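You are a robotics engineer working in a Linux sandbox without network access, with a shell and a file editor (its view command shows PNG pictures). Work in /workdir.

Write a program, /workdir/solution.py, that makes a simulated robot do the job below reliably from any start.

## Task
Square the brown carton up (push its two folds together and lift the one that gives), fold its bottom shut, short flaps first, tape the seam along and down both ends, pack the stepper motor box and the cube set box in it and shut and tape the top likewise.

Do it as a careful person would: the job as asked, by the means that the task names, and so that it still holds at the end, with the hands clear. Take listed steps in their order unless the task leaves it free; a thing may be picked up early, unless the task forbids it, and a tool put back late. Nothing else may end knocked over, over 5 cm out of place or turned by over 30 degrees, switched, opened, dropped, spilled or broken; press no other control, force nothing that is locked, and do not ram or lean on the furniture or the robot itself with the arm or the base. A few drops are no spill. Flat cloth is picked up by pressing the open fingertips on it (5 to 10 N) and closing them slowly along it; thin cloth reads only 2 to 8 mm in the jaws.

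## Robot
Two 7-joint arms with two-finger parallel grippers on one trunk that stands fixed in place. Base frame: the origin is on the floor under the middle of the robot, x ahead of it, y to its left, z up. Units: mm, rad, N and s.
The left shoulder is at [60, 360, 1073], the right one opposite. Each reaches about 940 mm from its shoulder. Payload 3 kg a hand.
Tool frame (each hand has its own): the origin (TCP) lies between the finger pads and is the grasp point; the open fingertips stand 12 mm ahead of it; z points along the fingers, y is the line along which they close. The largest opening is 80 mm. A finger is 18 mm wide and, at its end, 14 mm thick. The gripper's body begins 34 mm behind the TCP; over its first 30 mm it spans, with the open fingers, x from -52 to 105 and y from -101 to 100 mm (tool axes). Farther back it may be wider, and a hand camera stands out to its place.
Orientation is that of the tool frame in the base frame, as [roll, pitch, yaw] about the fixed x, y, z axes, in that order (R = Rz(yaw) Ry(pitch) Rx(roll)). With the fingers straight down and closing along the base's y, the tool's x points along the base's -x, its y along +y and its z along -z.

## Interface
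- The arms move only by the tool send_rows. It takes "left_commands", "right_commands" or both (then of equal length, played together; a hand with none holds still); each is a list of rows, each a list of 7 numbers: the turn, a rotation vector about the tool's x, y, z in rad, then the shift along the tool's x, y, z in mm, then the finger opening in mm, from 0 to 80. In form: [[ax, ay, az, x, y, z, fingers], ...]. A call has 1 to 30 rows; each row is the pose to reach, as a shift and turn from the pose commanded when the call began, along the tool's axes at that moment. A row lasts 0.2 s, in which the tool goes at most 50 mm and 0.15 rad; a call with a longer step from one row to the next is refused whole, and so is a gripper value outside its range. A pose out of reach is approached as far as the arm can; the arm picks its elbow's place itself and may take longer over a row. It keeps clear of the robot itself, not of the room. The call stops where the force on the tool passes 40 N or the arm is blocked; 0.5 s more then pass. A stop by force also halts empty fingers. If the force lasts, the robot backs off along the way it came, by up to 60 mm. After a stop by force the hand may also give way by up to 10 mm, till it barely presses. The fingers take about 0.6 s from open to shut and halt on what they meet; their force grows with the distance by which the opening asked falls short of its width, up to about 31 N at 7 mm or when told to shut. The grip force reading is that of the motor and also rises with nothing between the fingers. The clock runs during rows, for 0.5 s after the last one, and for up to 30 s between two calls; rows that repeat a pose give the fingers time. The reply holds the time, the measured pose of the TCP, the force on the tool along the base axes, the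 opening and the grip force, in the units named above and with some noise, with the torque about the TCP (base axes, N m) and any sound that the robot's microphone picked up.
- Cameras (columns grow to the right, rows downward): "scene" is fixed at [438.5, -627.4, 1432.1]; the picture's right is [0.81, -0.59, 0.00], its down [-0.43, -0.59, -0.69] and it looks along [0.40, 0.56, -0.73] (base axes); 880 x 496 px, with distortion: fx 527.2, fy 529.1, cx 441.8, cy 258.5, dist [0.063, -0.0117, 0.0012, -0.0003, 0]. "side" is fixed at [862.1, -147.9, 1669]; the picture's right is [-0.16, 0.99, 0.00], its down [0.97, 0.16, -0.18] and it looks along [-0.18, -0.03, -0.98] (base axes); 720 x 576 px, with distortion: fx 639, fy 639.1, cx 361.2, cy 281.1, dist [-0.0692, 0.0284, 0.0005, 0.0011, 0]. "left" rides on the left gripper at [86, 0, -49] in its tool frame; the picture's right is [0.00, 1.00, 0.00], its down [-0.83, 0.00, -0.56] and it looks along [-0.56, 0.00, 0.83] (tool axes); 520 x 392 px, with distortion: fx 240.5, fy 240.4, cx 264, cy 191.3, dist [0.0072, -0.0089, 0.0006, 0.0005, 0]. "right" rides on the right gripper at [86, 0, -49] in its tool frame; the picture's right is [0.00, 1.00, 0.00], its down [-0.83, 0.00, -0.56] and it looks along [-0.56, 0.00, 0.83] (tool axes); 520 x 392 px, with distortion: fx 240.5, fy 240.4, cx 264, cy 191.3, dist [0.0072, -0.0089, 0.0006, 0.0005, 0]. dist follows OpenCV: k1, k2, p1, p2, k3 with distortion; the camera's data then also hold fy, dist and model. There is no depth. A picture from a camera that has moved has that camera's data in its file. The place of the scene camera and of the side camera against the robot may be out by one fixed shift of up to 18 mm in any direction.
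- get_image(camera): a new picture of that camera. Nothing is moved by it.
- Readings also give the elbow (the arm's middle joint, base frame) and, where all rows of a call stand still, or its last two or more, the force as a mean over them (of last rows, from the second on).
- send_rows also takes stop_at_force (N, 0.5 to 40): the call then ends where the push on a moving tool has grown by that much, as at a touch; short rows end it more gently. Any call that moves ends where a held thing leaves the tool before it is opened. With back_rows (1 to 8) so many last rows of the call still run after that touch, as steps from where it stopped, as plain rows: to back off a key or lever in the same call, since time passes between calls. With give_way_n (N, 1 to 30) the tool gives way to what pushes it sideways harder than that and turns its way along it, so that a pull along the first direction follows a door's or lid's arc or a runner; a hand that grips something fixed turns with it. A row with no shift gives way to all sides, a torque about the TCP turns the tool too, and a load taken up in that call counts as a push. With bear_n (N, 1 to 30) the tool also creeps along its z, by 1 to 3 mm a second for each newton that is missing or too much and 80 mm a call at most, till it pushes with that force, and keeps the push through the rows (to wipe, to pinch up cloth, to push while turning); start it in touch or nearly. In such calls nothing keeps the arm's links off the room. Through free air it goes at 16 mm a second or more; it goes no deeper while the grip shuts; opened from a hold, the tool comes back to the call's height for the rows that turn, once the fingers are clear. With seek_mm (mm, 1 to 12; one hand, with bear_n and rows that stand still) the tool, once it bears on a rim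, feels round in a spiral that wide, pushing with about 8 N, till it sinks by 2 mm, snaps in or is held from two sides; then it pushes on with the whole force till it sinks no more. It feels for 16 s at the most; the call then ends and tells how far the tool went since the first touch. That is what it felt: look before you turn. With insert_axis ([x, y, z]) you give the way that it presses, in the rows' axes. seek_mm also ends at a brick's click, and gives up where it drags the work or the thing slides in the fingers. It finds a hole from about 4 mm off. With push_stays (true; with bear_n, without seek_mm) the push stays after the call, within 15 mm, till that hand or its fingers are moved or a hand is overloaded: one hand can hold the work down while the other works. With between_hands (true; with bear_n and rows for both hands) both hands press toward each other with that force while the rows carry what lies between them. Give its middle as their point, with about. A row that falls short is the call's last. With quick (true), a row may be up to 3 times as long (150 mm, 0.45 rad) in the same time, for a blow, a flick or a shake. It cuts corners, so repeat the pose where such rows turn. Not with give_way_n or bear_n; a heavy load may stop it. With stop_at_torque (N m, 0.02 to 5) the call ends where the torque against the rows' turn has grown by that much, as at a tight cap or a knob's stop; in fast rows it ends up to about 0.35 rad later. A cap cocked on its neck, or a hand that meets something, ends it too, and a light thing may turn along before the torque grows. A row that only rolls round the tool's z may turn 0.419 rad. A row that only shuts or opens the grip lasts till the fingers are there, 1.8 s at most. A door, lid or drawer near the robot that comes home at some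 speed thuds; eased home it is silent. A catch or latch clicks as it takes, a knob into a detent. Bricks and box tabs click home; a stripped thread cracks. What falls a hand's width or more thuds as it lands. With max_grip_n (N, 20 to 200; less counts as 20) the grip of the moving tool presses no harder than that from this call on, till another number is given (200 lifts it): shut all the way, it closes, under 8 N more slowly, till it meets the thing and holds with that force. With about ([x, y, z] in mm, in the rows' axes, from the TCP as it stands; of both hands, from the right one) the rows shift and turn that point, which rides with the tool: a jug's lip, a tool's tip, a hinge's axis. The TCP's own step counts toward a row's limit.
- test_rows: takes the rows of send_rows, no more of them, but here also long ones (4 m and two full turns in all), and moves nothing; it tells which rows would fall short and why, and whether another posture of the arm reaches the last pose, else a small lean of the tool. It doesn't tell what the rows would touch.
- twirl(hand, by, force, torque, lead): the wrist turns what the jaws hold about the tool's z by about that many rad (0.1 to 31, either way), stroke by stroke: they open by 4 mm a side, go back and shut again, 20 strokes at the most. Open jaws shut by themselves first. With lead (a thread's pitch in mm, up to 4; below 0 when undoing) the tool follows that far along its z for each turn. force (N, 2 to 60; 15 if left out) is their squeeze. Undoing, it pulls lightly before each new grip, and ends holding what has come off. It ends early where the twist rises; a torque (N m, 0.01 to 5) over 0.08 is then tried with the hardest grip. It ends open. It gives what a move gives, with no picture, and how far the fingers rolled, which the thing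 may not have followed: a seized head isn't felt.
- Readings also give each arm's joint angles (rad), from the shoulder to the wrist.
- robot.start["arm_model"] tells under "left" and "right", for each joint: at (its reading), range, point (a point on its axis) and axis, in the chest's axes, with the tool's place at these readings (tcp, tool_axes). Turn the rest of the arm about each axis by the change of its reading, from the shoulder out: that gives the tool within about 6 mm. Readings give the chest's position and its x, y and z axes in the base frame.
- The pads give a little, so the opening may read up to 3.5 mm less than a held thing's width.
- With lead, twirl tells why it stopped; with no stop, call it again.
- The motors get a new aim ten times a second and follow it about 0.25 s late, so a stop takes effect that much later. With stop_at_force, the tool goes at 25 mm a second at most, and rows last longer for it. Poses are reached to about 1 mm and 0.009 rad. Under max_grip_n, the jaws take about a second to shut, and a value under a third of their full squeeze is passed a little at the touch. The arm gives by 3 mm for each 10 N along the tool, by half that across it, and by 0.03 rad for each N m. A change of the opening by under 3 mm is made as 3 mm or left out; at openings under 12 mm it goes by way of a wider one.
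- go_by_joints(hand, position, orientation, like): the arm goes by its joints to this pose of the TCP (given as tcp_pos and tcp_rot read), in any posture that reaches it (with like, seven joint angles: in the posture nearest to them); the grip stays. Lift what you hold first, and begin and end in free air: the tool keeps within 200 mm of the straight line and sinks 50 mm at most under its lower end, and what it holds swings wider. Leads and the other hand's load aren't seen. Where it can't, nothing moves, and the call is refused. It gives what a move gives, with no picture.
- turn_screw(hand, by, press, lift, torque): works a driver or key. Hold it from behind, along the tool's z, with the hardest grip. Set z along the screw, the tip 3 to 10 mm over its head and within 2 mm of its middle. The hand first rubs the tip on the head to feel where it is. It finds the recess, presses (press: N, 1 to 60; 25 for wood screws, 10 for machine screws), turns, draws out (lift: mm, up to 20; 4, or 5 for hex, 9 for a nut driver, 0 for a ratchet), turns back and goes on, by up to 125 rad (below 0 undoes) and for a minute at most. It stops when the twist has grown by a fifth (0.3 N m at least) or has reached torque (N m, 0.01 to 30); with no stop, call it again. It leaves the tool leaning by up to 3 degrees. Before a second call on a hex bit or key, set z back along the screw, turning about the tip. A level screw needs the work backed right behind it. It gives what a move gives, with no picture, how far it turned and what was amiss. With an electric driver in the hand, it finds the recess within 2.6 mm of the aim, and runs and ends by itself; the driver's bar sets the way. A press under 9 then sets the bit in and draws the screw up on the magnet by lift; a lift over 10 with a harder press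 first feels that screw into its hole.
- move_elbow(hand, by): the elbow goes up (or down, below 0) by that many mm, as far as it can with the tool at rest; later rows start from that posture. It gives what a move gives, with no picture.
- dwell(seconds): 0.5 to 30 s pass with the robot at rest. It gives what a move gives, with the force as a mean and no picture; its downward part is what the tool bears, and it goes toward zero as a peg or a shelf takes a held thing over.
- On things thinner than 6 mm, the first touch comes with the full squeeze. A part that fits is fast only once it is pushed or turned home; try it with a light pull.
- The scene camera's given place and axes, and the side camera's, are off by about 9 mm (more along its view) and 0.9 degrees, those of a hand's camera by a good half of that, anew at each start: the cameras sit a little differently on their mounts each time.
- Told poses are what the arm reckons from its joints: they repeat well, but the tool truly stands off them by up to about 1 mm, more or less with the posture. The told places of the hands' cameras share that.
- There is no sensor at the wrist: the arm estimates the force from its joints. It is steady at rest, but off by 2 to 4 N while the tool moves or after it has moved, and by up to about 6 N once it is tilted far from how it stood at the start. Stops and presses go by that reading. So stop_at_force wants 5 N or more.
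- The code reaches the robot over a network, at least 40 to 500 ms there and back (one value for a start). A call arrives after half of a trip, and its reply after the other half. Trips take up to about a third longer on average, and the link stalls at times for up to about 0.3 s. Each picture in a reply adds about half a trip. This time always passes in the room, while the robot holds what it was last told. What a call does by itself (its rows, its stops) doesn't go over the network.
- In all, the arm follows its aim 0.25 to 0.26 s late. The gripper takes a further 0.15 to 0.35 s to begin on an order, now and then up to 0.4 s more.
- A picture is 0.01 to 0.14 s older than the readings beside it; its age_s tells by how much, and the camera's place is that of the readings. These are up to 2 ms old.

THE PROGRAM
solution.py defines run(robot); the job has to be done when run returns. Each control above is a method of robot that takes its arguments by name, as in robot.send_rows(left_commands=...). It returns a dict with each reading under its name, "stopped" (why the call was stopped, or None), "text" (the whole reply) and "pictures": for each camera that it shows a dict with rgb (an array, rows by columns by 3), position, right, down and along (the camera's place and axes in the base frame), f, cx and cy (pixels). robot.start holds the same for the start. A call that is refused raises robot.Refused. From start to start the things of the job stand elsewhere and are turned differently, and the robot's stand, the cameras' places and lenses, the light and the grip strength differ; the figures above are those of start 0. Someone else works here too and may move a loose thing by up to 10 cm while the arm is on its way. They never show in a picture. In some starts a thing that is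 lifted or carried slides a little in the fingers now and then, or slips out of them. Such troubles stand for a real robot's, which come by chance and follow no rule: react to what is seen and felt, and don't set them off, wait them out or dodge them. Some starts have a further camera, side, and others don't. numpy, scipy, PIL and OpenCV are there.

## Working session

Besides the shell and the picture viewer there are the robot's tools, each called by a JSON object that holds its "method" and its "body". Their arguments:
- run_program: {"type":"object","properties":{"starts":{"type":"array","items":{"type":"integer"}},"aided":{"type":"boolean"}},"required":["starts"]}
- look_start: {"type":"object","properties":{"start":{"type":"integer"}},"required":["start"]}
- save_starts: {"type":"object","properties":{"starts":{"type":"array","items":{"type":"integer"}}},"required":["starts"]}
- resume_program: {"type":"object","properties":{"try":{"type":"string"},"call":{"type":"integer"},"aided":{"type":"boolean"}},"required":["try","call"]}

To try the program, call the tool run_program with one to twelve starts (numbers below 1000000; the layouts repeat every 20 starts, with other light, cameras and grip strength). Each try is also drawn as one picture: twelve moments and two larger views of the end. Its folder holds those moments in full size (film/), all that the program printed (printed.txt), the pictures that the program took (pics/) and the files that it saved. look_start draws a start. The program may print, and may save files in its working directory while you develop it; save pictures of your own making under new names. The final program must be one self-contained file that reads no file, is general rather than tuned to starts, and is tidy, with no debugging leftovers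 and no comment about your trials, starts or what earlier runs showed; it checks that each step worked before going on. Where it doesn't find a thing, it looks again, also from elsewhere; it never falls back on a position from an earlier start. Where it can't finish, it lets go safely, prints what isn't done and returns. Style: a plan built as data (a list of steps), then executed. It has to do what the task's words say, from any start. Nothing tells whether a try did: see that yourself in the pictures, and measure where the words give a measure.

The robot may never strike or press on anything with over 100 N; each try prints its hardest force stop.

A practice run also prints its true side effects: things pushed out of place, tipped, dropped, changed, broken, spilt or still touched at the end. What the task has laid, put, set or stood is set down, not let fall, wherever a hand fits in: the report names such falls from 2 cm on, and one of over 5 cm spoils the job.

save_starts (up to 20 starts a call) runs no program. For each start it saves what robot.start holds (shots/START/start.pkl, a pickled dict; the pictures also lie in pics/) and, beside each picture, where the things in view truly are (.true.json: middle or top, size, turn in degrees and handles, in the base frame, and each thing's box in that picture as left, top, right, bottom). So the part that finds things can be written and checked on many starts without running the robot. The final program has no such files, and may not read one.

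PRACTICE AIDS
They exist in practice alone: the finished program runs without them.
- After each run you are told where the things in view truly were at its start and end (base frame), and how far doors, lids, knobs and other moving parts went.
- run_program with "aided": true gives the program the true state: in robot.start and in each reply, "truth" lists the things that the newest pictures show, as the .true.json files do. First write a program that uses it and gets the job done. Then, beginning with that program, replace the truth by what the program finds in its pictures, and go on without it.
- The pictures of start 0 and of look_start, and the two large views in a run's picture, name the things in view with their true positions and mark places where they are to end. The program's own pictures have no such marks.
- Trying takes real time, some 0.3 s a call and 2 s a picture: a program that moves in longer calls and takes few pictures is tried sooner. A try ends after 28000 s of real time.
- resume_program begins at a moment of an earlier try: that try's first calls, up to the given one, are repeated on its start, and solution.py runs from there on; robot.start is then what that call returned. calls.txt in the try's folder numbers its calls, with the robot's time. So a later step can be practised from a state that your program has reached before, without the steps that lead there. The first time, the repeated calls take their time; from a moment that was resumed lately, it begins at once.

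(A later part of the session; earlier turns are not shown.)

```bash
cd /workdir && cat fin/f_boxes.py fin/g_carton.py
```

```text
# ---------------------------------------------------------------- the two boxes

def obstacles(job, name):
    """The bench, the things on it but this box, and all that may stand at its back."""
    back = max(job.near_edge + 310, job.boxes[name].x + 65)
    others = [box for other, box in job.boxes.items() if other != name]
    return ([block((job.near_edge, 1400), (-900, 900), (0, job.bench)), block((back, 1400), (-900, 180), (0, 1300))]
            + job.carton.parts() + placed(job.gun, GUN_BODY) + [part for box in others for part in box.parts()])


def free(job, name, grip, box):
    """Whether the open hand at this grip, and the box at this place, keep clear of everything."""
    around = obstacles(job, name)
    return (clearance(placed(grip, hand_shape(80)), around + box.parts()) > 4
            and clearance(box.parts(), around[1:]) > 0)


def shifting_grips(box):
    """Grips in the box's frame, upright ones first; the leaning ones reach farther."""
    for lean, quarter in itertools.product((0, 20, -30, -45, -55), range(4)):
        side, (along, across) = heading(90 * quarter), box.size[:2][::-1 if quarter % 2 else 1]
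        if across < 72:
            place = side * np.clip(lean / 30, -1, 1) * (along / 2 - 16) + Z * max(box.size[2] - 14, 21)
            yield pose(place, leaning(side, lean))


def come_to_box(job, hand, name, hover, opening):
    """Go over the box and see that it is still there."""
    box = job.boxes[name]
    job.travel(grips={hand: 80}, **{hand: hover})
    seen, worth = refit_box(name, box, [job.view(hand)])
    if worth < 0.55 or flat_distance((seen.x, seen.y), (box.x, box.y)) > 12 or abs(seen.yaw - box.yaw) > 10:
        raise Trouble(f'the {name} is not where it was')
    job.boxes[name], job.arms.grip[hand] = seen, opening
    return seen


def take_box(job, hand, name, grip):
    """Take the box by a grip that is given in its frame."""
    arms, box = job.arms, job.boxes[name]
    seen = come_to_box(job, hand, name, moved(box.frame() @ grip, 70 * Z), 80)
    arms.move(**{hand: moved(seen.frame() @ grip, 55 * Z)})
    if arms.move(step=5, touch=12, **{hand: seen.frame() @ grip}):
        raise Trouble(f'the fingers met something over the {name}')
    arms.jaws(**{hand: 0})
    if abs(arms.opening(hand) + 1 - np.abs(grip[:3, 1]) @ box.size) > 6:
        raise Trouble(f'the grip on the {name} is bad')


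def carry_box(job, hand, name, way, **how):
    """Move the held box; if it is lost, note where to look for it."""
    width = job.arms.opening(hand)
    try:
        job.arms.move(settle=1, **how, **{hand: way})
        if job.arms.opening(hand) < width - 8:
            raise Trouble(f'the {name} has left the fingers')
    finally:
        x, y, _ = job.arms.at(hand)[:3, 3]
        job.boxes[name] = replace(job.boxes[name], x=x, y=y)


def stowed(job, name):
    box = job.boxes[name]
    return (job.left_end - 75 < box.y < job.left_end - 25 and box.x < 815 and abs(wrap(box.yaw, 180)) < 20)


def places_for(job, hand, name):
    """Where to put a box: along the bench's left end or, failing that, nearer to the left hand."""
    box = job.boxes[name]
    xs = sorted(np.linspace(job.near_edge + 55, 795, 5), key=lambda x: -abs(x - (job.near_edge + 850) / 2))
    ends = [replace(box, x=x, y=job.left_end - 48, yaw=yaw) for x in xs for yaw in (0, 180)] * (hand == 'left')
    now = flat_distance((box.x, box.y), SHOULDER['left'])
    between = [replace(box, x=x, y=y) for y in range(200, -41, -40) for x in xs
               if flat_distance((x, y), SHOULDER['left']) < min(now - 40, 750)]
    return [place for place in ends + between
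            if all(flat_distance((place.x, place.y), (other.x, other.y)) > 115
                   for key, other in job.boxes.items() if key != name)]


def shift_box(job, name):
    """Move the box to or toward its waiting place, if a hand can; tell whether one could."""
    box, arms = job.boxes[name], job.arms
    job.rest(*HANDS)
    for hand, grip in itertools.product(HANDS, shifting_grips(box)):
        start = box.frame() @ grip
        way = job.over(hand, moved(start, 70 * Z)) + [start]
        if not (within_arm(hand, start) and free(job, name, start, box) and arms.reaches(**{hand: way})):
            continue
        for place in places_for(job, hand, name):
            end = place.frame() @ grip
            if not (within_arm(hand, end) and free(job, name, end, place)):
                continue
            path, around = line(hand, start, end, 10), obstacles(job, name)[2:]
            load = hand_shape(80) + placed(np.linalg.inv(start), box.parts())
            lift = next((rise for rise in (20, 45, 70, 100) if all(
                clearance(placed(moved(T, rise * Z), load), around) > 8 for T in path)), job.headroom() - job.bench)
            across = [moved(start, lift * Z), moved(end, lift * Z), moved(end, 8 * Z)]
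            if arms.reaches(**{hand: way + across + [end]}):
                take_box(job, hand, name, grip)
                carry_box(job, hand, name, [moved(arms.aim[hand], lift * Z)] + across[1:], step=25)
                carry_box(job, hand, name, moved(end, Z), step=4)
                arms.jaws(**{hand: 80})
                job.boxes[name] = place
                job.see_box(name)
                return True
    return False


def draw_box_nearer(job, name):
    """Press on a box that no grip reaches and slide it toward the left hand; tell whether a hand could."""
    box, arms = job.boxes[name], job.arms
    top = carry(box.frame(), Z * box.size[2])
    for hand, lean, off in itertools.product(HANDS, (35, -35, -50), (-25, 0, -60, 25)):
        side = np.sign(lean) * heading(yaw_of(SHOULDER[hand] - top))
        start = fingertip(top, leaning(side, lean), np.sign(lean))
        pull = 100 * heading(yaw_of(SHOULDER['left'] - top) + off)
        places = [replace(box, x=box.x + share * pull[0], y=box.y + share * pull[1]) for share in (0, 0.5, 1)]
        way = [moved(start, -6 * Z), moved(start, pull - 6 * Z)]
        if (all(free(job, name, moved(start, 6 * Z + share * pull), place) for share, place in zip((0, 0.5, 1), places))
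                and within_arm(hand, start) and arms.reaches(**{hand: job.over(hand, start) + way})):
            come_to_box(job, hand, name, moved(start, 50 * Z), 10)
            arms.move(step=6, settle=2, **{hand: way[0]})
            arms.move(step=10, settle=2, **{hand: way[1]})
            job.boxes[name] = places[-1]
            job.see_box(name)
            return True
    return False


def stow_boxes(job):
    """Set both boxes down along the bench's left end, where they are out of the way."""
    for name in job.boxes:
        job.see_box(name)
    for _ in range(6):
        astray = sorted((name for name in job.boxes if not stowed(job, name)), key=lambda name: -job.boxes[name].y)
        if not astray:
            return
        if not any(move(job, name) for move in (shift_box, draw_box_nearer) for name in astray):
            raise Trouble('no hand can take the ' + ' or the '.join(astray))
    raise Trouble('the boxes are still in the way')


def box_inside(job, name):
    """The box on the carton's floor, seen from above, or None."""
    mouth = job.carton.mouth()
    views = job.look({'left': orbit(mouth[:3, 3] - 60 * Z, job.carton.yaw + 40, 83, 280)})
    box = find_box(name, views, job.bench + 8) if views else None
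    if box and np.all(np.abs(carry(np.linalg.inv(mouth), [box.x, box.y, 0])[:2]) < (LENGTH / 2, WIDTH / 2)):
        return box
    return None


def pack(job, name, end):
    """Lower the box into this end (1 far, -1 near) of the carton, with the camera toward the other.

    The hand's body comes to rest on the long flaps, so a low box is held by one end and goes in aslant."""
    arms = job.arms
    if box_inside(job, name):
        return
    for _ in range(3):
        box = job.see_box(name)
        job.rest(*HANDS)
        offset, lean = (5, 0) if box.size[2] > 45 else (box.size[0] / 2 - 14, 18)
        grips = [fingertip(side * offset + Z * (box.size[2] - 12.5), leaning(side, lean)) for side in (X, -X)]
        grips = [grip for grip in grips if free(job, name, box.frame() @ grip, box) and job.reaches(left=box.frame() @ grip)]
        if grips or not shift_box(job, name):
            break
    if not grips:
        raise Trouble(f'the left hand cannot take the {name}')
    mouth = job.carton.mouth()
    inside = mouth @ pose([end * (43 - offset), 0, 0], leaning(-end * X))
    take_box(job, 'left', name, max(grips, key=lambda grip: (box.frame() @ grip)[:3, 0] @ inside[:3, 0]))
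    carry_box(job, 'left', name, job.over('left', moved(inside, 20 * Z), hang=box.size[2] + 15), step=30)
    carry_box(job, 'left', name, moved(inside, -44 * Z), step=6)
    arms.jaws(left=min(arms.opening('left') + 20, 80))
    arms.move(left=moved(inside, 30 * Z), step=15)
    packed = box_inside(job, name)
    if not packed:
        raise Trouble(f'the {name} is not seen in the carton')
    job.boxes[name] = packed


# ---------------------------------------------------------------- squaring, standing and turning the carton

# Each stage of squaring: the rise of the lower wall and of the short wall beside it, the squeeze
# (mm a hand), the lean of the left and of the right hand, and the lift off the bench.
OPENING = [(0, 0, 14, 0, 0, 0), (4, 0, 14, 0, 0, 0), (10, 0, 10, 0, 0, 0), (18, 0, 5, 0, 0, 0)]
BENDING = [(18, 12, 3, 0, 0, 2), (20, 25, 2, 5, 0, 2), (24, 36, 1, 10, 0, 3), (28, 47, 0, 15, 0, 3),
           (32, 58, 0, 20, 0, 3), (35, 70, 0, 25, 5, 3), (38, 82, 0, 30, 8, 3), (40, 93, 0, 36, 10, 3)]
EASING = [(38, 82, 0, 30, 8, 3), (33, 67, 0, 28, 5, 1), (20, 70, 0, 26, 5, 0), (8, 76, 0, 24, 5, 0),
          (0, 78, 0, 22, 5, 0)]


def slide_flat_carton(job):
    """Press on the flat carton and slide it to where it lies across, with a fold before each hand."""
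    arms = job.arms
    goal = np.array([max(job.near_edge + 110, 712), min(job.left_end - 210, 90) - 170])
    for _ in range(4):
        carton = job.see_carton()
        spin = wrap(-90 - carton.yaw)
        if flat_distance((carton.x, carton.y), goal) < 12 and abs(spin) < 4:
            return
        pivot = (job.near_edge + 100, goal[1]) if abs(spin) > 40 else goal
        places = [((carton.x, carton.y), -spin / 2), (pivot, -spin / 2), (pivot, spin / 2), (goal, spin / 2)]
        way = [fingertip([*place, job.bench - 2], leaning(heading(yaw + 200))) for place, yaw in places]
        job.travel(left=REST['left'], right=moved(way[0], 35 * Z), grips={'right': 80})
        unloaded = arms.force('right')[2]
        arms.move(right=way[0], step=5, settle=2)
        if arms.force('right')[2] - unloaded < 6:
            raise Trouble('the fingers do not bear on the carton')
        arms.move(right=way, step=12, spin=4, settle=2)
        job.carton = replace(carton, x=goal[0], y=goal[1], yaw=-90)
    raise Trouble('the carton does not slide into place')


def feel_bench(job, hand, T):
    """How much higher than reckoned this hand meets the bench with its fingertips at T."""
    job.arms.move(**{hand: moved(T, 6 * Z)}, step=15, settle=2)
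    job.arms.move(**{hand: moved(T, -9 * Z)}, step=3, settle=3)
    met = job.arms.at(hand)[2, 3] - T[2, 3]
    job.arms.move(**{hand: moved(T, (met + 3) * Z)}, step=6)
    if abs(met) > 5:
        raise Trouble(f'the {hand} hand does not meet the bench beside the carton')
    return met


def square(job):
    """Push the folds together, lift the one that gives, and bend the walls well past square so that they stay."""
    arms, carton = job.arms, job.carton
    way = heading(carton.yaw)
    corner = np.array([carton.x, carton.y, job.bench]) + way * (LENGTH / 2 - WIDTH / 2 * sin_cos(carton.wall)[1])
    level = dict.fromkeys(HANDS, 0.0)

    def poses(low_rise, high_rise, squeeze, left_lean, right_lean, lift):
        low = corner - LENGTH * (way * sin_cos(low_rise)[1] - Z * sin_cos(low_rise)[0])
        high = corner + WIDTH * (way * sin_cos(high_rise)[1] + Z * sin_cos(high_rise)[0])
        push, heel = squeeze * unit(high - low), 18 * sin_cos(left_lean)[0] * (low_rise < 3)
        return {'left': fingertip(low + push + Z * (lift + heel + level['left']), leaning(-way, left_lean), -1),
                'right': fingertip(high - push + Z * (lift + level['right']), leaning(way, right_lean), -1)}

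    def follow(stages, step):
        arms.move(step=step, settle=2, **{hand: [poses(*stage)[hand] for stage in stages] for hand in HANDS})

    flat = carton.wall < 15
    start = poses(0, 0 if flat else carton.wall, -14, 0, 0, 0 if flat else -4)
    start['left'] = poses(0, 0, -14, 0, 0, 0)['left']
    job.travel(grips=dict.fromkeys(HANDS, 50), **{hand: moved(T, 40 * Z) for hand, T in start.items()})
    for hand in HANDS if flat else ['left']:
        level[hand] = feel_bench(job, hand, start[hand]) + 0.7
    arms.move(step=6, settle=2, **{hand: moved(T, level[hand] * Z) for hand, T in start.items()})
    if flat:
        follow(OPENING[:2], 3)
        follow(OPENING[2:], 4)
    else:
        follow([(0, carton.wall, 3, 0, 0, 0)], 3)
    follow([stage for stage in BENDING if stage[0] + stage[1] > carton.wall + 10], 8)
    arms.wait(20)
    follow(EASING, 8)
    arms.move(left=moved(arms.aim['left'], 3 * Z - 20 * way), right=moved(arms.aim['right'], 45 * way), step=20)
    x, y, _ = corner - way * (LENGTH / 2 - WIDTH / 2 * sin_cos(77)[1])
    if job.see_carton(x=x, y=y, wall=77).wall < 65:
        raise Trouble('the carton has not stayed square')


def stand(job):
    """Take the lying carton by its upper bottom flap and stand it on its top flaps."""
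    arms, lying = job.arms, job.carton
    x, y, yaw = job.station()
    s, c = sin_cos(lying.wall)

    def grip(bend):
        """The hand comes aslant, so it bends the flap outward; in the air most of that springs back."""
        crease = pose([WIDTH / 2 * c, WIDTH / 2 * s + BOARD / 2, LONG_HINGE], turn(X, -bend))
        return crease @ pose(Z * (FLAP - 18), facing(-Z, X))

    start, end = lying.frame() @ grip(24), replace(lying, x=x, y=y, yaw=yaw + 180, roll=0).frame() @ grip(8)
    job.travel(left=REST['left'], right=start @ pose(-50 * Z), grips={'right': 80})
    if arms.move(right=start, step=5, touch=10):
        raise Trouble('the fingers met the carton on the way to its flap')
    arms.jaws(right=0)
    if not 0.8 < arms.opening('right') < 8:
        raise Trouble('the fingers have missed the flap')
    load = placed(np.linalg.inv(grip(8)), lying.shape())
    way = [moved(T, Z * (job.bench + 18 - lowest(placed(T, load)))) for T in [start] + line('right', start, end, 8)]
    arms.move(right=way, step=30)
    arms.move(right=end, step=6, settle=2)
    arms.jaws(right=40)
    job.see_carton(x=x, y=y, yaw=yaw, roll=0)


def roll_carton(job, goal, hold, rolls):
    """Clamp the carton by its long walls, at hold in its frame, and set it down as goal is.

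    Rolls are the turns of the hands about the line between them at the start."""
    arms, carton = job.arms, job.carton
    shape, pitch = carton.shape(), goal.pitch - carton.pitch
    start, end = carry(carton.frame(), hold), carry(goal.frame(), hold)

    def clamp(hand, share, gap, lift=0):
        between = replace(carton, yaw=carton.yaw + share * (goal.yaw - carton.yaw), pitch=carton.pitch + share * pitch)
        across, middle = between.axes()[:, 1], start + share * (end - start)
        middle[2] = job.bench + lift - lowest([(part - hold) @ between.axes().T for part in shape])
        rotation = turn(across, rolls[hand] + share * pitch) @ leaning(SIDE[hand] * across, 50)
        return fingertip(middle + SIDE[hand] * (WIDTH / 2 + BOARD + gap) * across, rotation, -1)

    def follow(stages, **how):
        arms.move(**how, **{hand: [clamp(hand, *stage) for stage in stages] for hand in HANDS})

    job.travel(grips=dict.fromkeys(HANDS, 28), **{hand: clamp(hand, 0, 60, 10) for hand in HANDS})
    follow([(0, 12)], step=20, settle=2)
    unloaded = arms.force('left') - arms.force('right')
    follow([(0, -6)], step=4, settle=3)
    if (arms.force('left') - arms.force('right') - unloaded) @ carton.axes()[:, 1] < 10:
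        raise Trouble('the hands do not clamp the carton')
    follow([(0, -6, 12)], step=4)
    follow([(share, -6, 12) for share in np.linspace(0, 1, 10)], step=15, spin=5, settle=2)
    follow([(1, -6)], step=3, settle=2)
    follow([(1, 5)], step=3)
    follow([(1, 50)])
    job.carton = replace(goal, pitch=goal.pitch % 360)
    job.see_carton()


def centre_carton(job):
    """Bring the standing carton back to the station if it has strayed."""
    x, y, yaw = job.station()
    if flat_distance((job.carton.x, job.carton.y), (x + 4, y)) > 20 or abs(job.carton.yaw - yaw) > 7:
        roll_carton(job, replace(job.carton, x=x, y=y, yaw=yaw), np.zeros(3), {'left': -10, 'right': 5})


def turn_over(job):
    """Roll the carton onto its end, then onto its taped bottom."""
    x, y, yaw = job.station()
    if job.carton.other_flaps == 0:
        job.carton = replace(job.carton, flaps=(0, 0, 0, 0), other_flaps=90, wall=90, pitch=180)
    if job.carton.pitch == 180:
        roll_carton(job, replace(job.carton, x=x + 10, y=-45, yaw=-4, pitch=270), -2.4 * Z, {'left': -55, 'right': -35})
    roll_carton(job, replace(job.carton, x=x, y=y + 5, yaw=yaw, pitch=360), 22.6 * Z, {'left': -60, 'right': -52})
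```

```bash
cd /workdir && cat fin/h_flaps.py fin/i_tape.py fin/j_plan.py; cat dev/wrap.py b.py
```

```text
# ---------------------------------------------------------------- the flaps, in the frame of the carton's mouth
# The left hand works on the +y and -x flaps, the right hand on the -y and +x ones.

CREASE = WIDTH / 2 + BOARD / 2


def trace(job, place, points, hands=HANDS, **how):
    """Move the hands through the poses place(hand, *point)."""
    mouth = job.carton.mouth()
    job.arms.move(settle=2, **how, **{hand: [mouth @ place(hand, *point) for point in points] for hand in hands})


def come_over(job, place, point, grip, hands=HANDS, rise=45):
    mouth = job.carton.mouth()
    job.travel(grips=dict.fromkeys(hands, grip), **{hand: moved(mouth @ place(hand, *point), rise * Z) for hand in hands})


def inside_long_flap(hand, angle):
    """The fingertips on the inner face of a long flap that stands at this angle."""
    out, (s, c) = SIDE[hand] * Y, sin_cos(angle)
    point = out * CREASE - SIDE[hand] * 10 * X + 55 * (Z * c - out * s) - BOARD / 2 * (out * c + Z * s)
    return fingertip(point, leaning(out), 1)


def outside_long_flap(hand, angle):
    """The fingers against the edge of a spread long flap, or on the outer face of one that is up."""
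    out, (s, c) = SIDE[hand] * Y, sin_cos(angle)
    lean = np.interp(angle, (-40, -15, 20, 90), (0, 15, 15, 28))
    if angle < -15:
        under = np.interp(angle, (-50, -15), (11, 18))
        point = out * (CREASE + BOARD / 2 - FLAP * s - under * np.tan(np.radians(lean))) + Z * (FLAP * c - under)
    else:
        point = out * CREASE + np.interp(angle, (-15, 95), (52, 38)) * (Z * c - out * s) + BOARD / 2 * (out * c + Z * s)
    return fingertip(point, leaning(out, lean), -1)


def outside_short_flap(hand, angle, radius, left_lean=20, left_tilt=0):
    """The shut fingertips on a short flap, so far from its crease; the leans keep the wrists apart."""
    out, (s, c) = -SIDE[hand] * X, sin_cos(angle)
    lean, tilt = (left_lean, left_tilt) if hand == 'left' else (-7, 0)
    point = (out * (LENGTH + BOARD) / 2 + Z * (SHORT_HINGE - LONG_HINGE)
             + radius * (Z * c - out * s) + BOARD / 2 * (out * c + Z * s))
    return fingertip(point, turn(X, -tilt) @ leaning(out, lean), -1 if angle <= 90 - lean else 1)


def on_short_flaps(hand, height):
    """A finger on each short flap, at their side, so that the other long flap can come down."""
    return fingertip([0, SIDE[hand] * 52, height], leaning(SIDE[hand] * Y))


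def spread_long_flaps(job):
    """Bend the long flaps outward, which makes room for the hands."""
    centre_carton(job)
    entry = max(*job.carton.flaps[::2], 0) + 6
    come_over(job, inside_long_flap, [entry], 50)
    trace(job, inside_long_flap, [[angle] for angle in (entry, -20, -45, -72, -30, -10)], step=10)
    flaps = job.carton.flaps
    if max(job.see_carton(flaps=(-35, flaps[1], -35, flaps[3])).flaps[::2]) > -20:
        raise Trouble('the long flaps have not stayed spread')


def fold_short_flaps(job, deep):
    """Fold the short flaps in. In the empty carton they go deep, so that they spring back no more than flat."""
    style = (20, 0) if deep else (30, 15)
    inward = [(-10, 55), (20, 55), (45, 50), (70, 45)] + ([(90, 36), (105, 22), (135, 30)] if deep else [(90, 40), (108, 36)])
    outward = [(130, 28), (90, 30)] if deep else [(80, 40), (50, 45)]
    come_over(job, outside_short_flap, inward[0] + style, 0)
    trace(job, outside_short_flap, [point + style for point in inward], step=8)
    if deep:
        trace(job, outside_short_flap, [(150, 31), (168, 32)], step=3)
    job.arms.wait(25 if deep else 10)
    trace(job, outside_short_flap, [point + style for point in outward], step=15)
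    flaps, rest = job.carton.flaps, 95 if deep else 58
    if min(job.see_carton(wall=90, flaps=(flaps[0], rest, flaps[2], rest)).flaps[1::2]) < 45:
        raise Trouble('the short flaps have not stayed folded')


def press_long_flaps(job, hands):
    start = min(job.carton.flaps[::2]) - 18
    angles = [start] + [angle for angle in (-50, -40, -32, -25, -15, 0, 20, 40, 60, 80, 95) if angle > start]
    come_over(job, outside_long_flap, [start], 50, hands)
    trace(job, outside_long_flap, [[angle] for angle in angles], hands, step=6)


def fold_long_flaps(job, pin):
    """Fold the long flaps over the short ones; with pin, the left hand holds those down for the first."""
    if pin:
        job.rest('right')
        come_over(job, on_short_flaps, [45], 80, ['left'])
        trace(job, on_short_flaps, [[45], [-32]], ['left'], step=6)
        press_long_flaps(job, ['right'])
        trace(job, on_short_flaps, [[0], [70]], ['left'], step=12)
    press_long_flaps(job, ['left'] if pin else HANDS)
    job.arms.wait(15)
    trace(job, outside_long_flap, [[80], [60], [40], [20]], step=12)
    if min(job.see_carton(flaps=(48, 90, 48, 90)).flaps[::2]) < 36:
        raise Trouble('the long flaps have not stayed folded')


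# ---------------------------------------------------------------- taping, in the frame of the carton's mouth
# The roller runs up the far end, toward the robot along the seam and down the near end.

GUN_GRIP = pose([-46, -17, 0], leaning(-X, 10))     # in the gun's frame
ROLLER_RADIUS = 12.0
END = LENGTH / 2 + BOARD + ROLLER_RADIUS            # x of the roller against the far end
TOP = BOARD / 2 + ROLLER_RADIUS                     # its z on the shut flaps
TAIL = 50                                           # how far the tape goes down each end


def roller_at(x, z, lean, y=0):
    """The tool pose that has the roller here, with the handle leant toward the robot from upright."""
    s, c = sin_cos(lean)
    rotation = facing(-Y, X * s - Z * c)
    return pose([x, y, z] - rotation @ ROLLER, rotation) @ GUN_GRIP


def on_seam(x, z, y=0):
    """The left fingers on both long flaps."""
    return fingertip([x, y, z], leaning(-X, 25), 1)


def beside_seam(x, z, y=58):
    """The left fingers on the carton's left edge, clear of the gun."""
    return fingertip([x, y, z], leaning(Y, 40), 1)


def gun_ways(job):
    """From the gun's place to beside the carton, drawn back first from what stands behind it."""
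    grip, mouth = job.gun @ GUN_GRIP, job.carton.mouth()
    back = pose([650, min(grip[1, 3], job.carton.y - 370), job.bench + 260], grip[:3, :3])
    return [moved(grip, 15 * Z), moved(grip, 90 * Z), back, mouth @ roller_at(60, 70, 0, -200)]


def take_gun(job):
    arms = job.arms
    for _ in range(4):
        job.travel(right=moved(job.gun @ GUN_GRIP, 110 * Z), grips={'right': 60})
        old, seen = job.gun, find_gun([job.view('right')], job.bench)
        job.gun = job.see_gun() if seen is None else seen
        if seen is not None and np.abs(carry(seen, ROLLER) - carry(old, ROLLER)).max() < 12:
            break
    else:
        raise Trouble('the tape gun is not to be pinned down')
    grip = job.gun @ GUN_GRIP
    arms.move(right=moved(grip, 45 * Z))
    if arms.move(right=grip, step=5, touch=12):
        raise Trouble('the fingers met something over the tape gun')
    arms.jaws(right=0)
    if not 18 < arms.opening('right') < 24:
        raise Trouble("the grip on the gun's handle is bad")


def put_gun_back(job):
    arms = job.arms
    arms.move(right=gun_ways(job)[::-1], step=30)
    arms.move(right=moved(job.gun @ GUN_GRIP, 0.5 * Z), step=3, settle=3)
    arms.jaws(right=60)
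    arms.move(right=moved(job.gun @ GUN_GRIP, 110 * Z))


def run_tape(job):
    """Lay one strip. The arm gives a little, so how far the roller stays behind its aim tells the push."""
    arms, mouth = job.arms, job.carton.mouth()
    to_roller = np.linalg.inv(GUN_GRIP) @ pose(ROLLER)

    def roll(*points, step=4, spin=4):
        arms.move(right=[mouth @ roller_at(*point) for point in points], step=step, spin=spin, settle=2)
        return carry(np.linalg.inv(mouth), (arms.at('right') @ to_roller)[:3, 3])

    def meet(free, pressed, axis):
        """Where the roller meets the carton along this axis, less the sag of the arm."""
        sag = roll(free, step=20)[axis] - free[axis // 2]
        return roll(pressed)[axis] - sag

    arms.move(right=mouth @ roller_at(END + 14, 30, 0), step=30)
    far = meet((END + 14, -TAIL - 2, 0), (END - 7, -TAIL - 2, 0), 0) - 7.5
    roll((far, -TAIL - 2, 0), (far, 4, 0), *[(far - inward, z, 0) for inward, z in ((1, 8), (2, 11), (4, 13), (7, 14.5))])
    top = meet((END - 20, TOP + 6, 5), (END - 20, TOP - 2, 5), 2) - 4.0
    roll((END - 20, top, 5), (END - 15, top, 5), (60, top, 10), (10, top, 10), step=5)
    arms.move(left=[mouth @ on_seam(-75, 8), mouth @ on_seam(-85, 40, 10)], step=10)
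    arms.move(left=[mouth @ beside_seam(*p) for p in ((-60, 60, 100), (0, 30, 70), (0, 8))], step=25, grips={'left': 80})
    arms.move(left=mouth @ beside_seam(0, -5), step=3, settle=2)
    roll((-100, top, 10), (-104, top, 10), (-END - 8, TOP + 4, 10), step=5)
    roll((-END - 12, TOP, 88), step=20, spin=6)
    near = meet((-END - 12, -6, 88), (-END + 3, -6, 88), 0) + 4.0
    roll((near, -6, 88), (near, -TAIL, 88))
    for lean in (55, 35, 25):
        roll((near - 2, -TAIL, lean))
        if 'snap' in arms.sounds:
            break
    roll((-END - 35, -TAIL, lean), step=10)
    arms.move(left=mouth @ beside_seam(0, 110, 200), step=30,
              right=[mouth @ roller_at(-END - 35, 40, 25), mouth @ roller_at(-60, 70, 10, -200)])


def tape(job):
    """Hold the long flaps shut, tape the seam and both ends, put the gun back and look at the tape."""
    arms = job.arms
    centre_carton(job)
    mouth = job.carton.mouth()
    job.travel(left=mouth @ on_seam(-75, 75), right=REST['right'], grips={'left': 46})
    arms.move(left=mouth @ on_seam(-75, 10), step=8)
    arms.move(left=mouth @ on_seam(-75, -3), step=4, settle=2)
    take_gun(job)
    arms.move(right=gun_ways(job), step=30)
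    arms.sounds.clear()
    run_tape(job)
    cut = 'snap' in arms.sounds
    put_gun_back(job)
    carton = job.see_carton(flaps=(90, 90, 90, 90))
    if not cut or min(carton.flaps) < 80 or min(tape_shown(carton, job.views)) < 0.8:
        raise Trouble('the tape does not cover the seam and both ends')


# ---------------------------------------------------------------- the plan

@dataclass(frozen=True)
class Step:
    name: str
    act: callable
    args: tuple = ()
    tries: int = 3


PLAN = [
    Step('find the things', survey),
    Step('move the boxes out of the way', stow_boxes, tries=6),
    Step('slide the flat carton into reach', slide_flat_carton),
    Step('square the carton', square),
    Step('stand it bottom up', stand),
    Step('spread the long bottom flaps', spread_long_flaps),
    Step('fold the short bottom flaps', fold_short_flaps, (True,)),
    Step('fold the long bottom flaps', fold_long_flaps, (False,)),
    Step('tape the bottom', tape),
    Step('turn the carton over', turn_over),
    Step('spread the long top flaps', spread_long_flaps),
    Step('pack the stepper motor box', pack, (STEPPER, -1), tries=6),
    Step('pack the cube set box', pack, (CUBE, 1), tries=6),
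    Step('fold the short top flaps', fold_short_flaps, (False,)),
    Step('fold the long top flaps', fold_long_flaps, (True,)),
    Step('tape the top', tape),
]


def withdraw(job):
    """Let go and take both hands up and away."""
    for hand in HANDS:
        try:
            job.arms.jaws(**{hand: min(job.arms.opening(hand) + 20, 80)})
            job.rest(hand)
        except Trouble as trouble:
            print(f'The {hand} hand is held up: {trouble}.')
        job.arms.ease(hand)


def carry_out(job, step):
    """Do a step, again if it goes wrong; tell whether it is done."""
    for _ in range(step.tries):
        try:
            step.act(job, *step.args)
            return True
        except Trouble as trouble:
            print(f'{step.name}: {trouble}.')
            withdraw(job)
    return False


def run(robot):
    job = Job(robot)
    for index, step in enumerate(PLAN):
        if not carry_out(job, step):
            print('Not done: ' + '; '.join(left.name for left in PLAN[index:]) + '.')
            return
    job.rest(*HANDS)
    print('The carton is packed, shut and taped.')


# ================= development wrapper (not part of the final program)
import json as _json, traceback as _tb, dataclasses as _dc, sys as _sys, time as _time
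_L = []; _S = {}; _G = globals()
def _f(v, d=1): return np.array2string(np.round(np.asarray(v, float), d), separator=',', max_line_width=999, suppress_small=True).replace(' ', '').replace('.,', ',').replace('.]', ']')
def LOG(*a): _L.append(f"#{_S.get('n', 0)} " + ' '.join(str(x) for x in a))
def _true(truth):
    t = {x['name']: x for x in truth}; out = []
    c, b = t.get('brown carton'), t.get('brown carton back wall')
    if c and b: out.append(f"C{_f((np.array(c['centre']) + b['centre']) / 2)} y{c['yaw']} t{c['tilt']} w{180 - b['now']:.0f}")
    elif c: out.append(f"Cfront{_f(c['centre'])} y{c['yaw']} t{c['tilt']}")
    for end in ('bottom', 'top'):
        a = [t.get(f'brown carton {s} {end} flap', {}).get('now') for s in ('back', 'left', 'front', 'right')]
        if any(x and abs(x) > 2 for x in a): out.append(end[0] + '(' + ','.join('-' if x is None else '%.0f' % x for x in a) + ')')
    for n, k in ((STEPPER, 'S'), (CUBE, 'Q'), ('red tape gun', 'G')):
        if n in t: out.append(f"{k}{_f(t[n]['centre'])} y{t[n]['yaw']}" + (f" t{t[n]['tilt']}" if t[n]['tilt'] else ''))
    return ' '.join(out)
class _Robot:
    def __init__(s, r): s.r = r; s.start = r.start; s.Refused = r.Refused; s.truth = {}; s.pics = []
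    def __getattr__(s, name):
        def call(**kw):
            try: rep = getattr(s.r, name)(**kw)
            except s.r.Refused as e: _S['n'] += 1; LOG('REFUSED', name, str(e)[:200]); raise
            _S['n'] += 1; job = _S.get('job'); who = ' '.join(f.f_code.co_name for f in _frames() if f.f_code.co_name not in _SKIP)[:40]
            if name == 'get_image':
                s.truth = {t['name']: t for t in rep.get('truth') or []}
                LOG('pic', kw['camera'], who, _true(rep.get('truth') or [])); s.pics.append((_S['n'], kw['camera'], job.arms.opening(kw['camera']), rep.get('truth')))
            elif name == 'test_rows':
                if not rep['text'].startswith('every'): LOG('test', who, rep['text'][:130].replace('\n', '|'))
            else:
                hs = [h for h in HANDS if h + '_commands' in kw or name != 'send_rows' or np.linalg.norm(rep[h + '_contact_force']) > 7]; txt = []
                for h in hs:
                    p = np.array(rep[h + '_tcp_pos']); aim = job.arms.aim[h]
                    aim = carry(aim, kw[h + '_commands'][-1][3:6]) if h + '_commands' in kw else aim[:3, 3]
                    txt.append(f"{h[0]}{_f(p, 0)} e{_f(p - aim)} F{_f(rep[h + '_contact_force'], 0)} o{rep[h + '_opening']}" + (f" T{_f(rep[h + '_wrist_torque'], 2)}" if np.linalg.norm(rep[h + '_wrist_torque']) > .25 else ''))
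                extra = [l[:150] for l in rep['text'].split('\n') if l.startswith('heard') or 'out of reach' in l]
                LOG(f"{rep['time']:.0f}s", name[:4] if name != 'send_rows' else '', who, *txt, *extra, 'STOP ' + rep['stopped'][:110] if rep['stopped'] else ''); _S['t'] = rep['time']
            return rep
        return call
_SKIP = {'call', 'move', 'hear', 'carry_out', 'run', '_run', 'act', 'view', '<listcomp>', '<genexpr>', 'seek', 'reaches', 'wrapped', '<module>', '<lambda>', 'follow'}
def _frames():
    f = _sys._getframe(1)
    while f and f.f_globals is _G: yield f; f = f.f_back
def _show(v):
    if isinstance(v, Carton): return f"C{_f([v.x, v.y])} y{v.yaw:.1f} w{v.wall:.1f} f{_f(v.flaps, 0)} r{v.roll} p{v.pitch} b{v.bench:.1f}"
    if isinstance(v, Box): return f"B{_f([v.x, v.y])} y{v.yaw:.1f} {v.size}"
    if isinstance(v, np.ndarray) and v.shape == (4, 4): return f"T{_f(v[:3, 3])} y{yaw_of(v[:, 0]):.1f}"
    if isinstance(v, (tuple, list)): return '(' + ' '.join(_show(x) for x in v) + ')'
    return f'{v:.2f}' if isinstance(v, float) else str(v)
def _watch(name):
    fn = _G[name]
    def wrapped(*a, **k):
        t = _time.process_time(); r = fn(*a, **k)
        if name != 'refit_box' or len(a) < 4:
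            LOG('=', name, _show(r), f'{_time.process_time() - t:.1f}s')
            if name == 'find_carton': _S['finds'].append((_S['n'], len(a[0]), _dc.astuple(a[1])))
        return r
    _G[name] = wrapped
for _n in ('find_flat_carton', 'calibrate', 'find_carton', 'find_box', 'refit_box', 'find_gun', 'tape_shown', 'bench_edges', 'feel_bench', 'gun_in_hand'):
    if _n in _G: _watch(_n)
def _pack(v):
    if isinstance(v, (Carton, Box)): return {'_': type(v).__name__, 'v': [_pack(getattr(v, f.name)) for f in _dc.fields(v)]}
    if isinstance(v, Camera): return {'_': 'Camera', 'v': _pack(vars(v))}
    if isinstance(v, np.ndarray): return {'_': 'array', 'v': v.tolist()}
    if isinstance(v, dict): return {k: _pack(x) for k, x in v.items()}
    if isinstance(v, (tuple, list)): return {'_': type(v).__name__, 'v': [_pack(x) for x in v]}
    return v.item() if isinstance(v, np.generic) else v
def _unpack(v):
    if not isinstance(v, dict): return v
    k = v.get('_')
    if k is None: return {a: _unpack(x) for a, x in v.items()}
    if k == 'array': return np.array(v['v'])
    if k == 'Camera': c = Camera(); vars(c).update(_unpack(v['v'])); return c
    x = [_unpack(y) for y in v['v']]
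    return tuple(x) if k == 'tuple' else x if k == 'list' else _G[k](*x)
_run0, _carry_out, _Job = run, carry_out, Job
def print(*a):
    LOG('PRINT', *a); _sys.stdout.write(f"#{_S['n']} " + ' '.join(map(str, a))[:170] + '\n')
def Job(robot):
    job = _S['job'] = _Job(robot)
    if RESUME:
        st = _unpack(RESUME['state']); job.arms.aim, job.arms.grip = st.pop('aim'), st.pop('grip'); vars(job).update(st)
    return job
def carry_out(job, step):
    i = [s.name for s in PLAN].index(step.name)
    if RESUME and i < RESUME['step'] and not _S.get('begun'): return True
    _S['begun'] = True
    if i > LAST: raise SystemExit
    LOG('STEP', i, step.name)
    _S['states'].append({'step': i, 'n': _S['n'], 'state': _pack({**{k: v for k, v in vars(job).items() if k not in ('arms', 'views', 'held_view')}, 'aim': job.arms.aim, 'grip': job.arms.grip})})
    return _carry_out(job, step)
def run(robot):
    _S.update(n=RESUME['n'] if RESUME else 0, states=[], finds=[]); r = _Robot(robot)
    try: _run0(r)
    except SystemExit: pass
    except Exception: LOG(_tb.format_exc()); _sys.stdout.write(_tb.format_exc()[-700:])
    finally:
        open('log.txt', 'w').write('\n'.join(_L) + '\n')
        _json.dump({'states': _S['states'], 'pics': r.pics, 'finds': _S['finds']}, open('log.json', 'w'), default=float)
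"""build solution.py: b.py final | b.py [last=N] [resume=runs/X:step] [extra=file]"""
import sys,glob,json
o=dict(a.split('=') for a in sys.argv[1:] if '=' in a)
s=''.join(open(f).read() for f in sorted(glob.glob('/workdir/fin/*.py')))
if 'final' not in sys.argv:
    R=None
    if 'resume' in o:
        d,k=o['resume'].split(':'); R=[x for x in json.load(open(d+'/log.json'))['states'] if x['step']==int(k)][0]; print('resume at call',R['n'])
    if 'extra' in o: s+='\n'+open(o['extra']).read()
    s+=f"\nRESUME = {R!r}\nLAST = {o.get('last',99)}\n"+open('/workdir/dev/wrap.py').read()
open(o.get('out','/workdir/solution.py'),'w').write(s)
```

```bash
cd /workdir && ls runs | tail -8; grep -v travel runs/033_start6/log.txt | sed -n '/STEP 1/,$p' | cut -c1-220 | head -40; echo; grep -n '=' runs/033_start6/log.txt | head -12 | cut -c1-200
```

```text
032_start14
032_start19
032_start4
032_start8
033_start0
033_start15
033_start6
033_start8
#24 STEP 1 move the boxes out of the way
#25 test look see_box stow_boxes left hand would fall short: row 4 (row 4: the arm is stretched; short by 25.0 mm and 0.122 rad; no clear posture reaches the last 
#26 test look see_box stow_boxes left hand would fall short: row 4 (row 4: the arm is stretched; short by 25.0 mm and 0.122 rad; no clear posture reaches the last 
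#27 test look see_box stow_boxes left hand would fall short: row 4 (row 4: the arm is stretched; short by 30.0 mm and 0.07 rad; no clear posture reaches the last p
#28 test look see_box stow_boxes left hand would fall short: row 4 (row 4: the arm is stretched; short by 30.0 mm and 0.07 rad; no clear posture reaches the last p
#29 test look see_box stow_boxes left hand would fall short: row 4 (row 4: the arm is stretched; short by 24.0 mm and 0.192 rad; no clear posture reaches the last 
#30 test look see_box stow_boxes left hand would fall short: row 4 (row 4: the arm is stretched; short by 24.0 mm and 0.192 rad; no clear posture reaches the last 
#33 pic left look see_box stow_boxes C[749.5,-205,746.5] y-105.0 t0 w2 S[932,153,765] y69.0 Q[739,56,755] y32.0
#34 pic right look see_box stow_boxes C[749.5,-205,746.5] y-105.0 t0 w2 S[932,153,765] y69.0 Q[739,56,755] y32.0
#34 = find_box B[934.5,153.1] y66.8 (70.0, 50.0, 50.0) 0.6s
#37 pic left look see_box stow_boxes C[749.5,-205,746.5] y-105.0 t0 w2 S[932,153,765] y69.0 Q[739,56,755] y32.0
#37 = find_box B[739.1,55] y31.6 (80.0, 55.0, 30.0) 0.3s
#39 test shift_box stow_boxes left hand would fall short: row 8, 9, 10 (row 8: the arm is stretched; short by 42.0 mm and 3.7 rad; another posture of the arm re
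#40 test shift_box stow_boxes left hand would fall short: row 8 (row 8: the arm is stretched; short by 40.0 mm and 3.56 rad; another posture of the arm reaches 
#45 pic left come_to_box take_box shift_box stow_boxe C[749.5,-205,746.5] y-105.0 t0 w2 S[932,153,765] y69.0 Q[739,56,755] y32.0
#45 = refit_box (B[738.3,56.8] y32.0 (80.0, 55.0, 30.0) 0.90) 0.0s
#46 54s  take_box shift_box stow_boxes l[738,57,817] e[0.2,0.5,1.2] F[0,-0,1] o80.0 
#47 57s  take_box shift_box stow_boxes l[738,57,762] e[0.1,0.4,1] F[-0,0,1] o80.0 T[0.12,0.04,-0.25] 
#48 60s  jaws take_box shift_box stow_boxes l[739,57,762] e[0.3,0.6,1.3] F[-0,0,1] o54.8 T[0.09,0.03,-0.25] 
#49 63s  carry_box shift_box stow_boxes l[644,297,770] e[-0.6,0.2,0.7] F[0,-0,-1] o54.8 
#50 64s  carry_box shift_box stow_boxes l[645,298,763] e[-0.1,0.6,0.9] F[-0,-0,0] o54.8 T[0.12,0.19,-0.18] 
#51 67s  jaws shift_box stow_boxes l[645,298,763] e[-0.1,0.7,0.9] F[-0,-0,1] o79.8 T[0.12,0.19,-0.18] 
#55 pic left look see_box shift_box stow_boxes C[749.5,-205,746.5] y-105.0 t0 w2 S[932,153,765] y69.0 Q[644,298,755] y0.0
#55 = find_box B[645,297.6] y0.7 (80.0, 55.0, 30.0) 0.6s
#57 test shift_box stow_boxes left hand would fall short: row 8, 9, 10 (row 8: the arm is stretched; short by 42.0 mm and 3.7 rad; another posture of the arm re
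#58 test shift_box stow_boxes left hand would fall short: row 8 (row 8: the arm is stretched; short by 39.0 mm and 3.578 rad; another posture of the arm reaches
#59 test draw_box_nearer stow_boxes left hand would fall short: row 5, 6 (row 5: the arm is stretched; short by 12.0 mm and 0.0 rad; another posture of the arm reache
#60 test draw_box_nearer stow_boxes left hand would fall short: row 5, 6 (row 5: the arm is stretched; short by 12.0 mm and 0.0 rad; another posture of the arm reache
#61 test draw_box_nearer stow_boxes left hand would fall short: row 5, 6 (row 5: the arm is stretched; short by 12.0 mm and 0.0 rad; another posture of the arm reache
#62 test draw_box_nearer stow_boxes left hand would fall short: row 5, 6 (row 5: the arm is stretched; short by 12.0 mm and 0.0 rad; another posture of the arm reache
#63 test draw_box_nearer stow_boxes left hand would fall short: row 8, 9, 10 (row 8: the arm is stretched; short by 42.0 mm and 3.944 rad; another posture of the arm 
#64 test draw_box_nearer stow_boxes left hand would fall short: row 8, 9, 10 (row 8: the arm is stretched; short by 42.0 mm and 3.944 rad; another posture of the arm 
#65 test draw_box_nearer stow_boxes left hand would fall short: row 8, 9, 10, 11 (row 8: the arm is stretched; short by 42.0 mm and 3.944 rad; another posture of the 
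#66 test draw_box_nearer stow_boxes left hand would fall short: row 8, 9, 10 (row 8: the arm is stretched; short by 42.0 mm and 3.944 rad; another posture of the arm 
#66 PRINT move the boxes out of the way: no hand can take the stepper motor box.
#67 83s  jaws withdraw l[500,360,1080] e[-0.1,0.5,0.5] F[-1,-1,0] o79.8 T[0.27,0.03,-0.09] 
#69 86s go_b ease withdraw l[500,360,1080] e[0,0,-0.4] F[-1,1,1] o79.8 r[500,-359,1080] e[0,0.7,0.4] F[2,1,-1] o80.0 T[-0.16,0.21,-0.09] 
#70 88s  jaws withdraw r[500,-359,1080] e[-0.1,0.6,0.5] F[2,1,-1] o80.0 T[-0.17,0.19,-0.1] 
#72 90s go_b ease withdraw l[500,360,1080] e[-0.2,0.1,-0.2] F[-1,0,0] o79.8 r[501,-360,1080] e[0.6,-0.1,-0.2] F[1,1,-1] o80.0 
#73 test look see_box stow_boxes left hand would fall short: row 4 (row 4: the arm is stretched; short by 35.0 mm and 0.017 rad; no clear posture reaches the last 

5:#4 = find_flat_carton C[745.3,-199.6] y-104.5 w2.3 f[0,0,0,0] r90 p0 b750.0 0.4s
21:#24 = calibrate C[749.9,-204.5] y-104.6 w2.3 f[0,0,0,0] r90 p0 b739.9 0.9s
22:#24 = bench_edges (590.00 345.00) 0.1s
23:#24 = find_box B[932.9,153.3] y67.9 (70.0, 50.0, 50.0) 1.2s
24:#24 = find_box B[738.8,56.3] y31.8 (80.0, 55.0, 30.0) 1.9s
25:#24 = find_gun T[793.8,-584.7,768.9] y9.7 0.5s
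36:#34 = find_box B[934.5,153.1] y66.8 (70.0, 50.0, 50.0) 0.6s
39:#37 = find_box B[739.1,55] y31.6 (80.0, 55.0, 30.0) 0.3s
46:#45 = refit_box (B[738.3,56.8] y32.0 (80.0, 55.0, 30.0) 0.90) 0.0s
56:#55 = find_box B[645,297.6] y0.7 (80.0, 55.0, 30.0) 0.6s
84:#82 = find_box B[936.8,152.2] y66.4 (70.0, 50.0, 50.0) 0.7s
87:#85 = find_box B[645.4,296.9] y-0.2 (80.0, 55.0, 30.0) 0.5s
```

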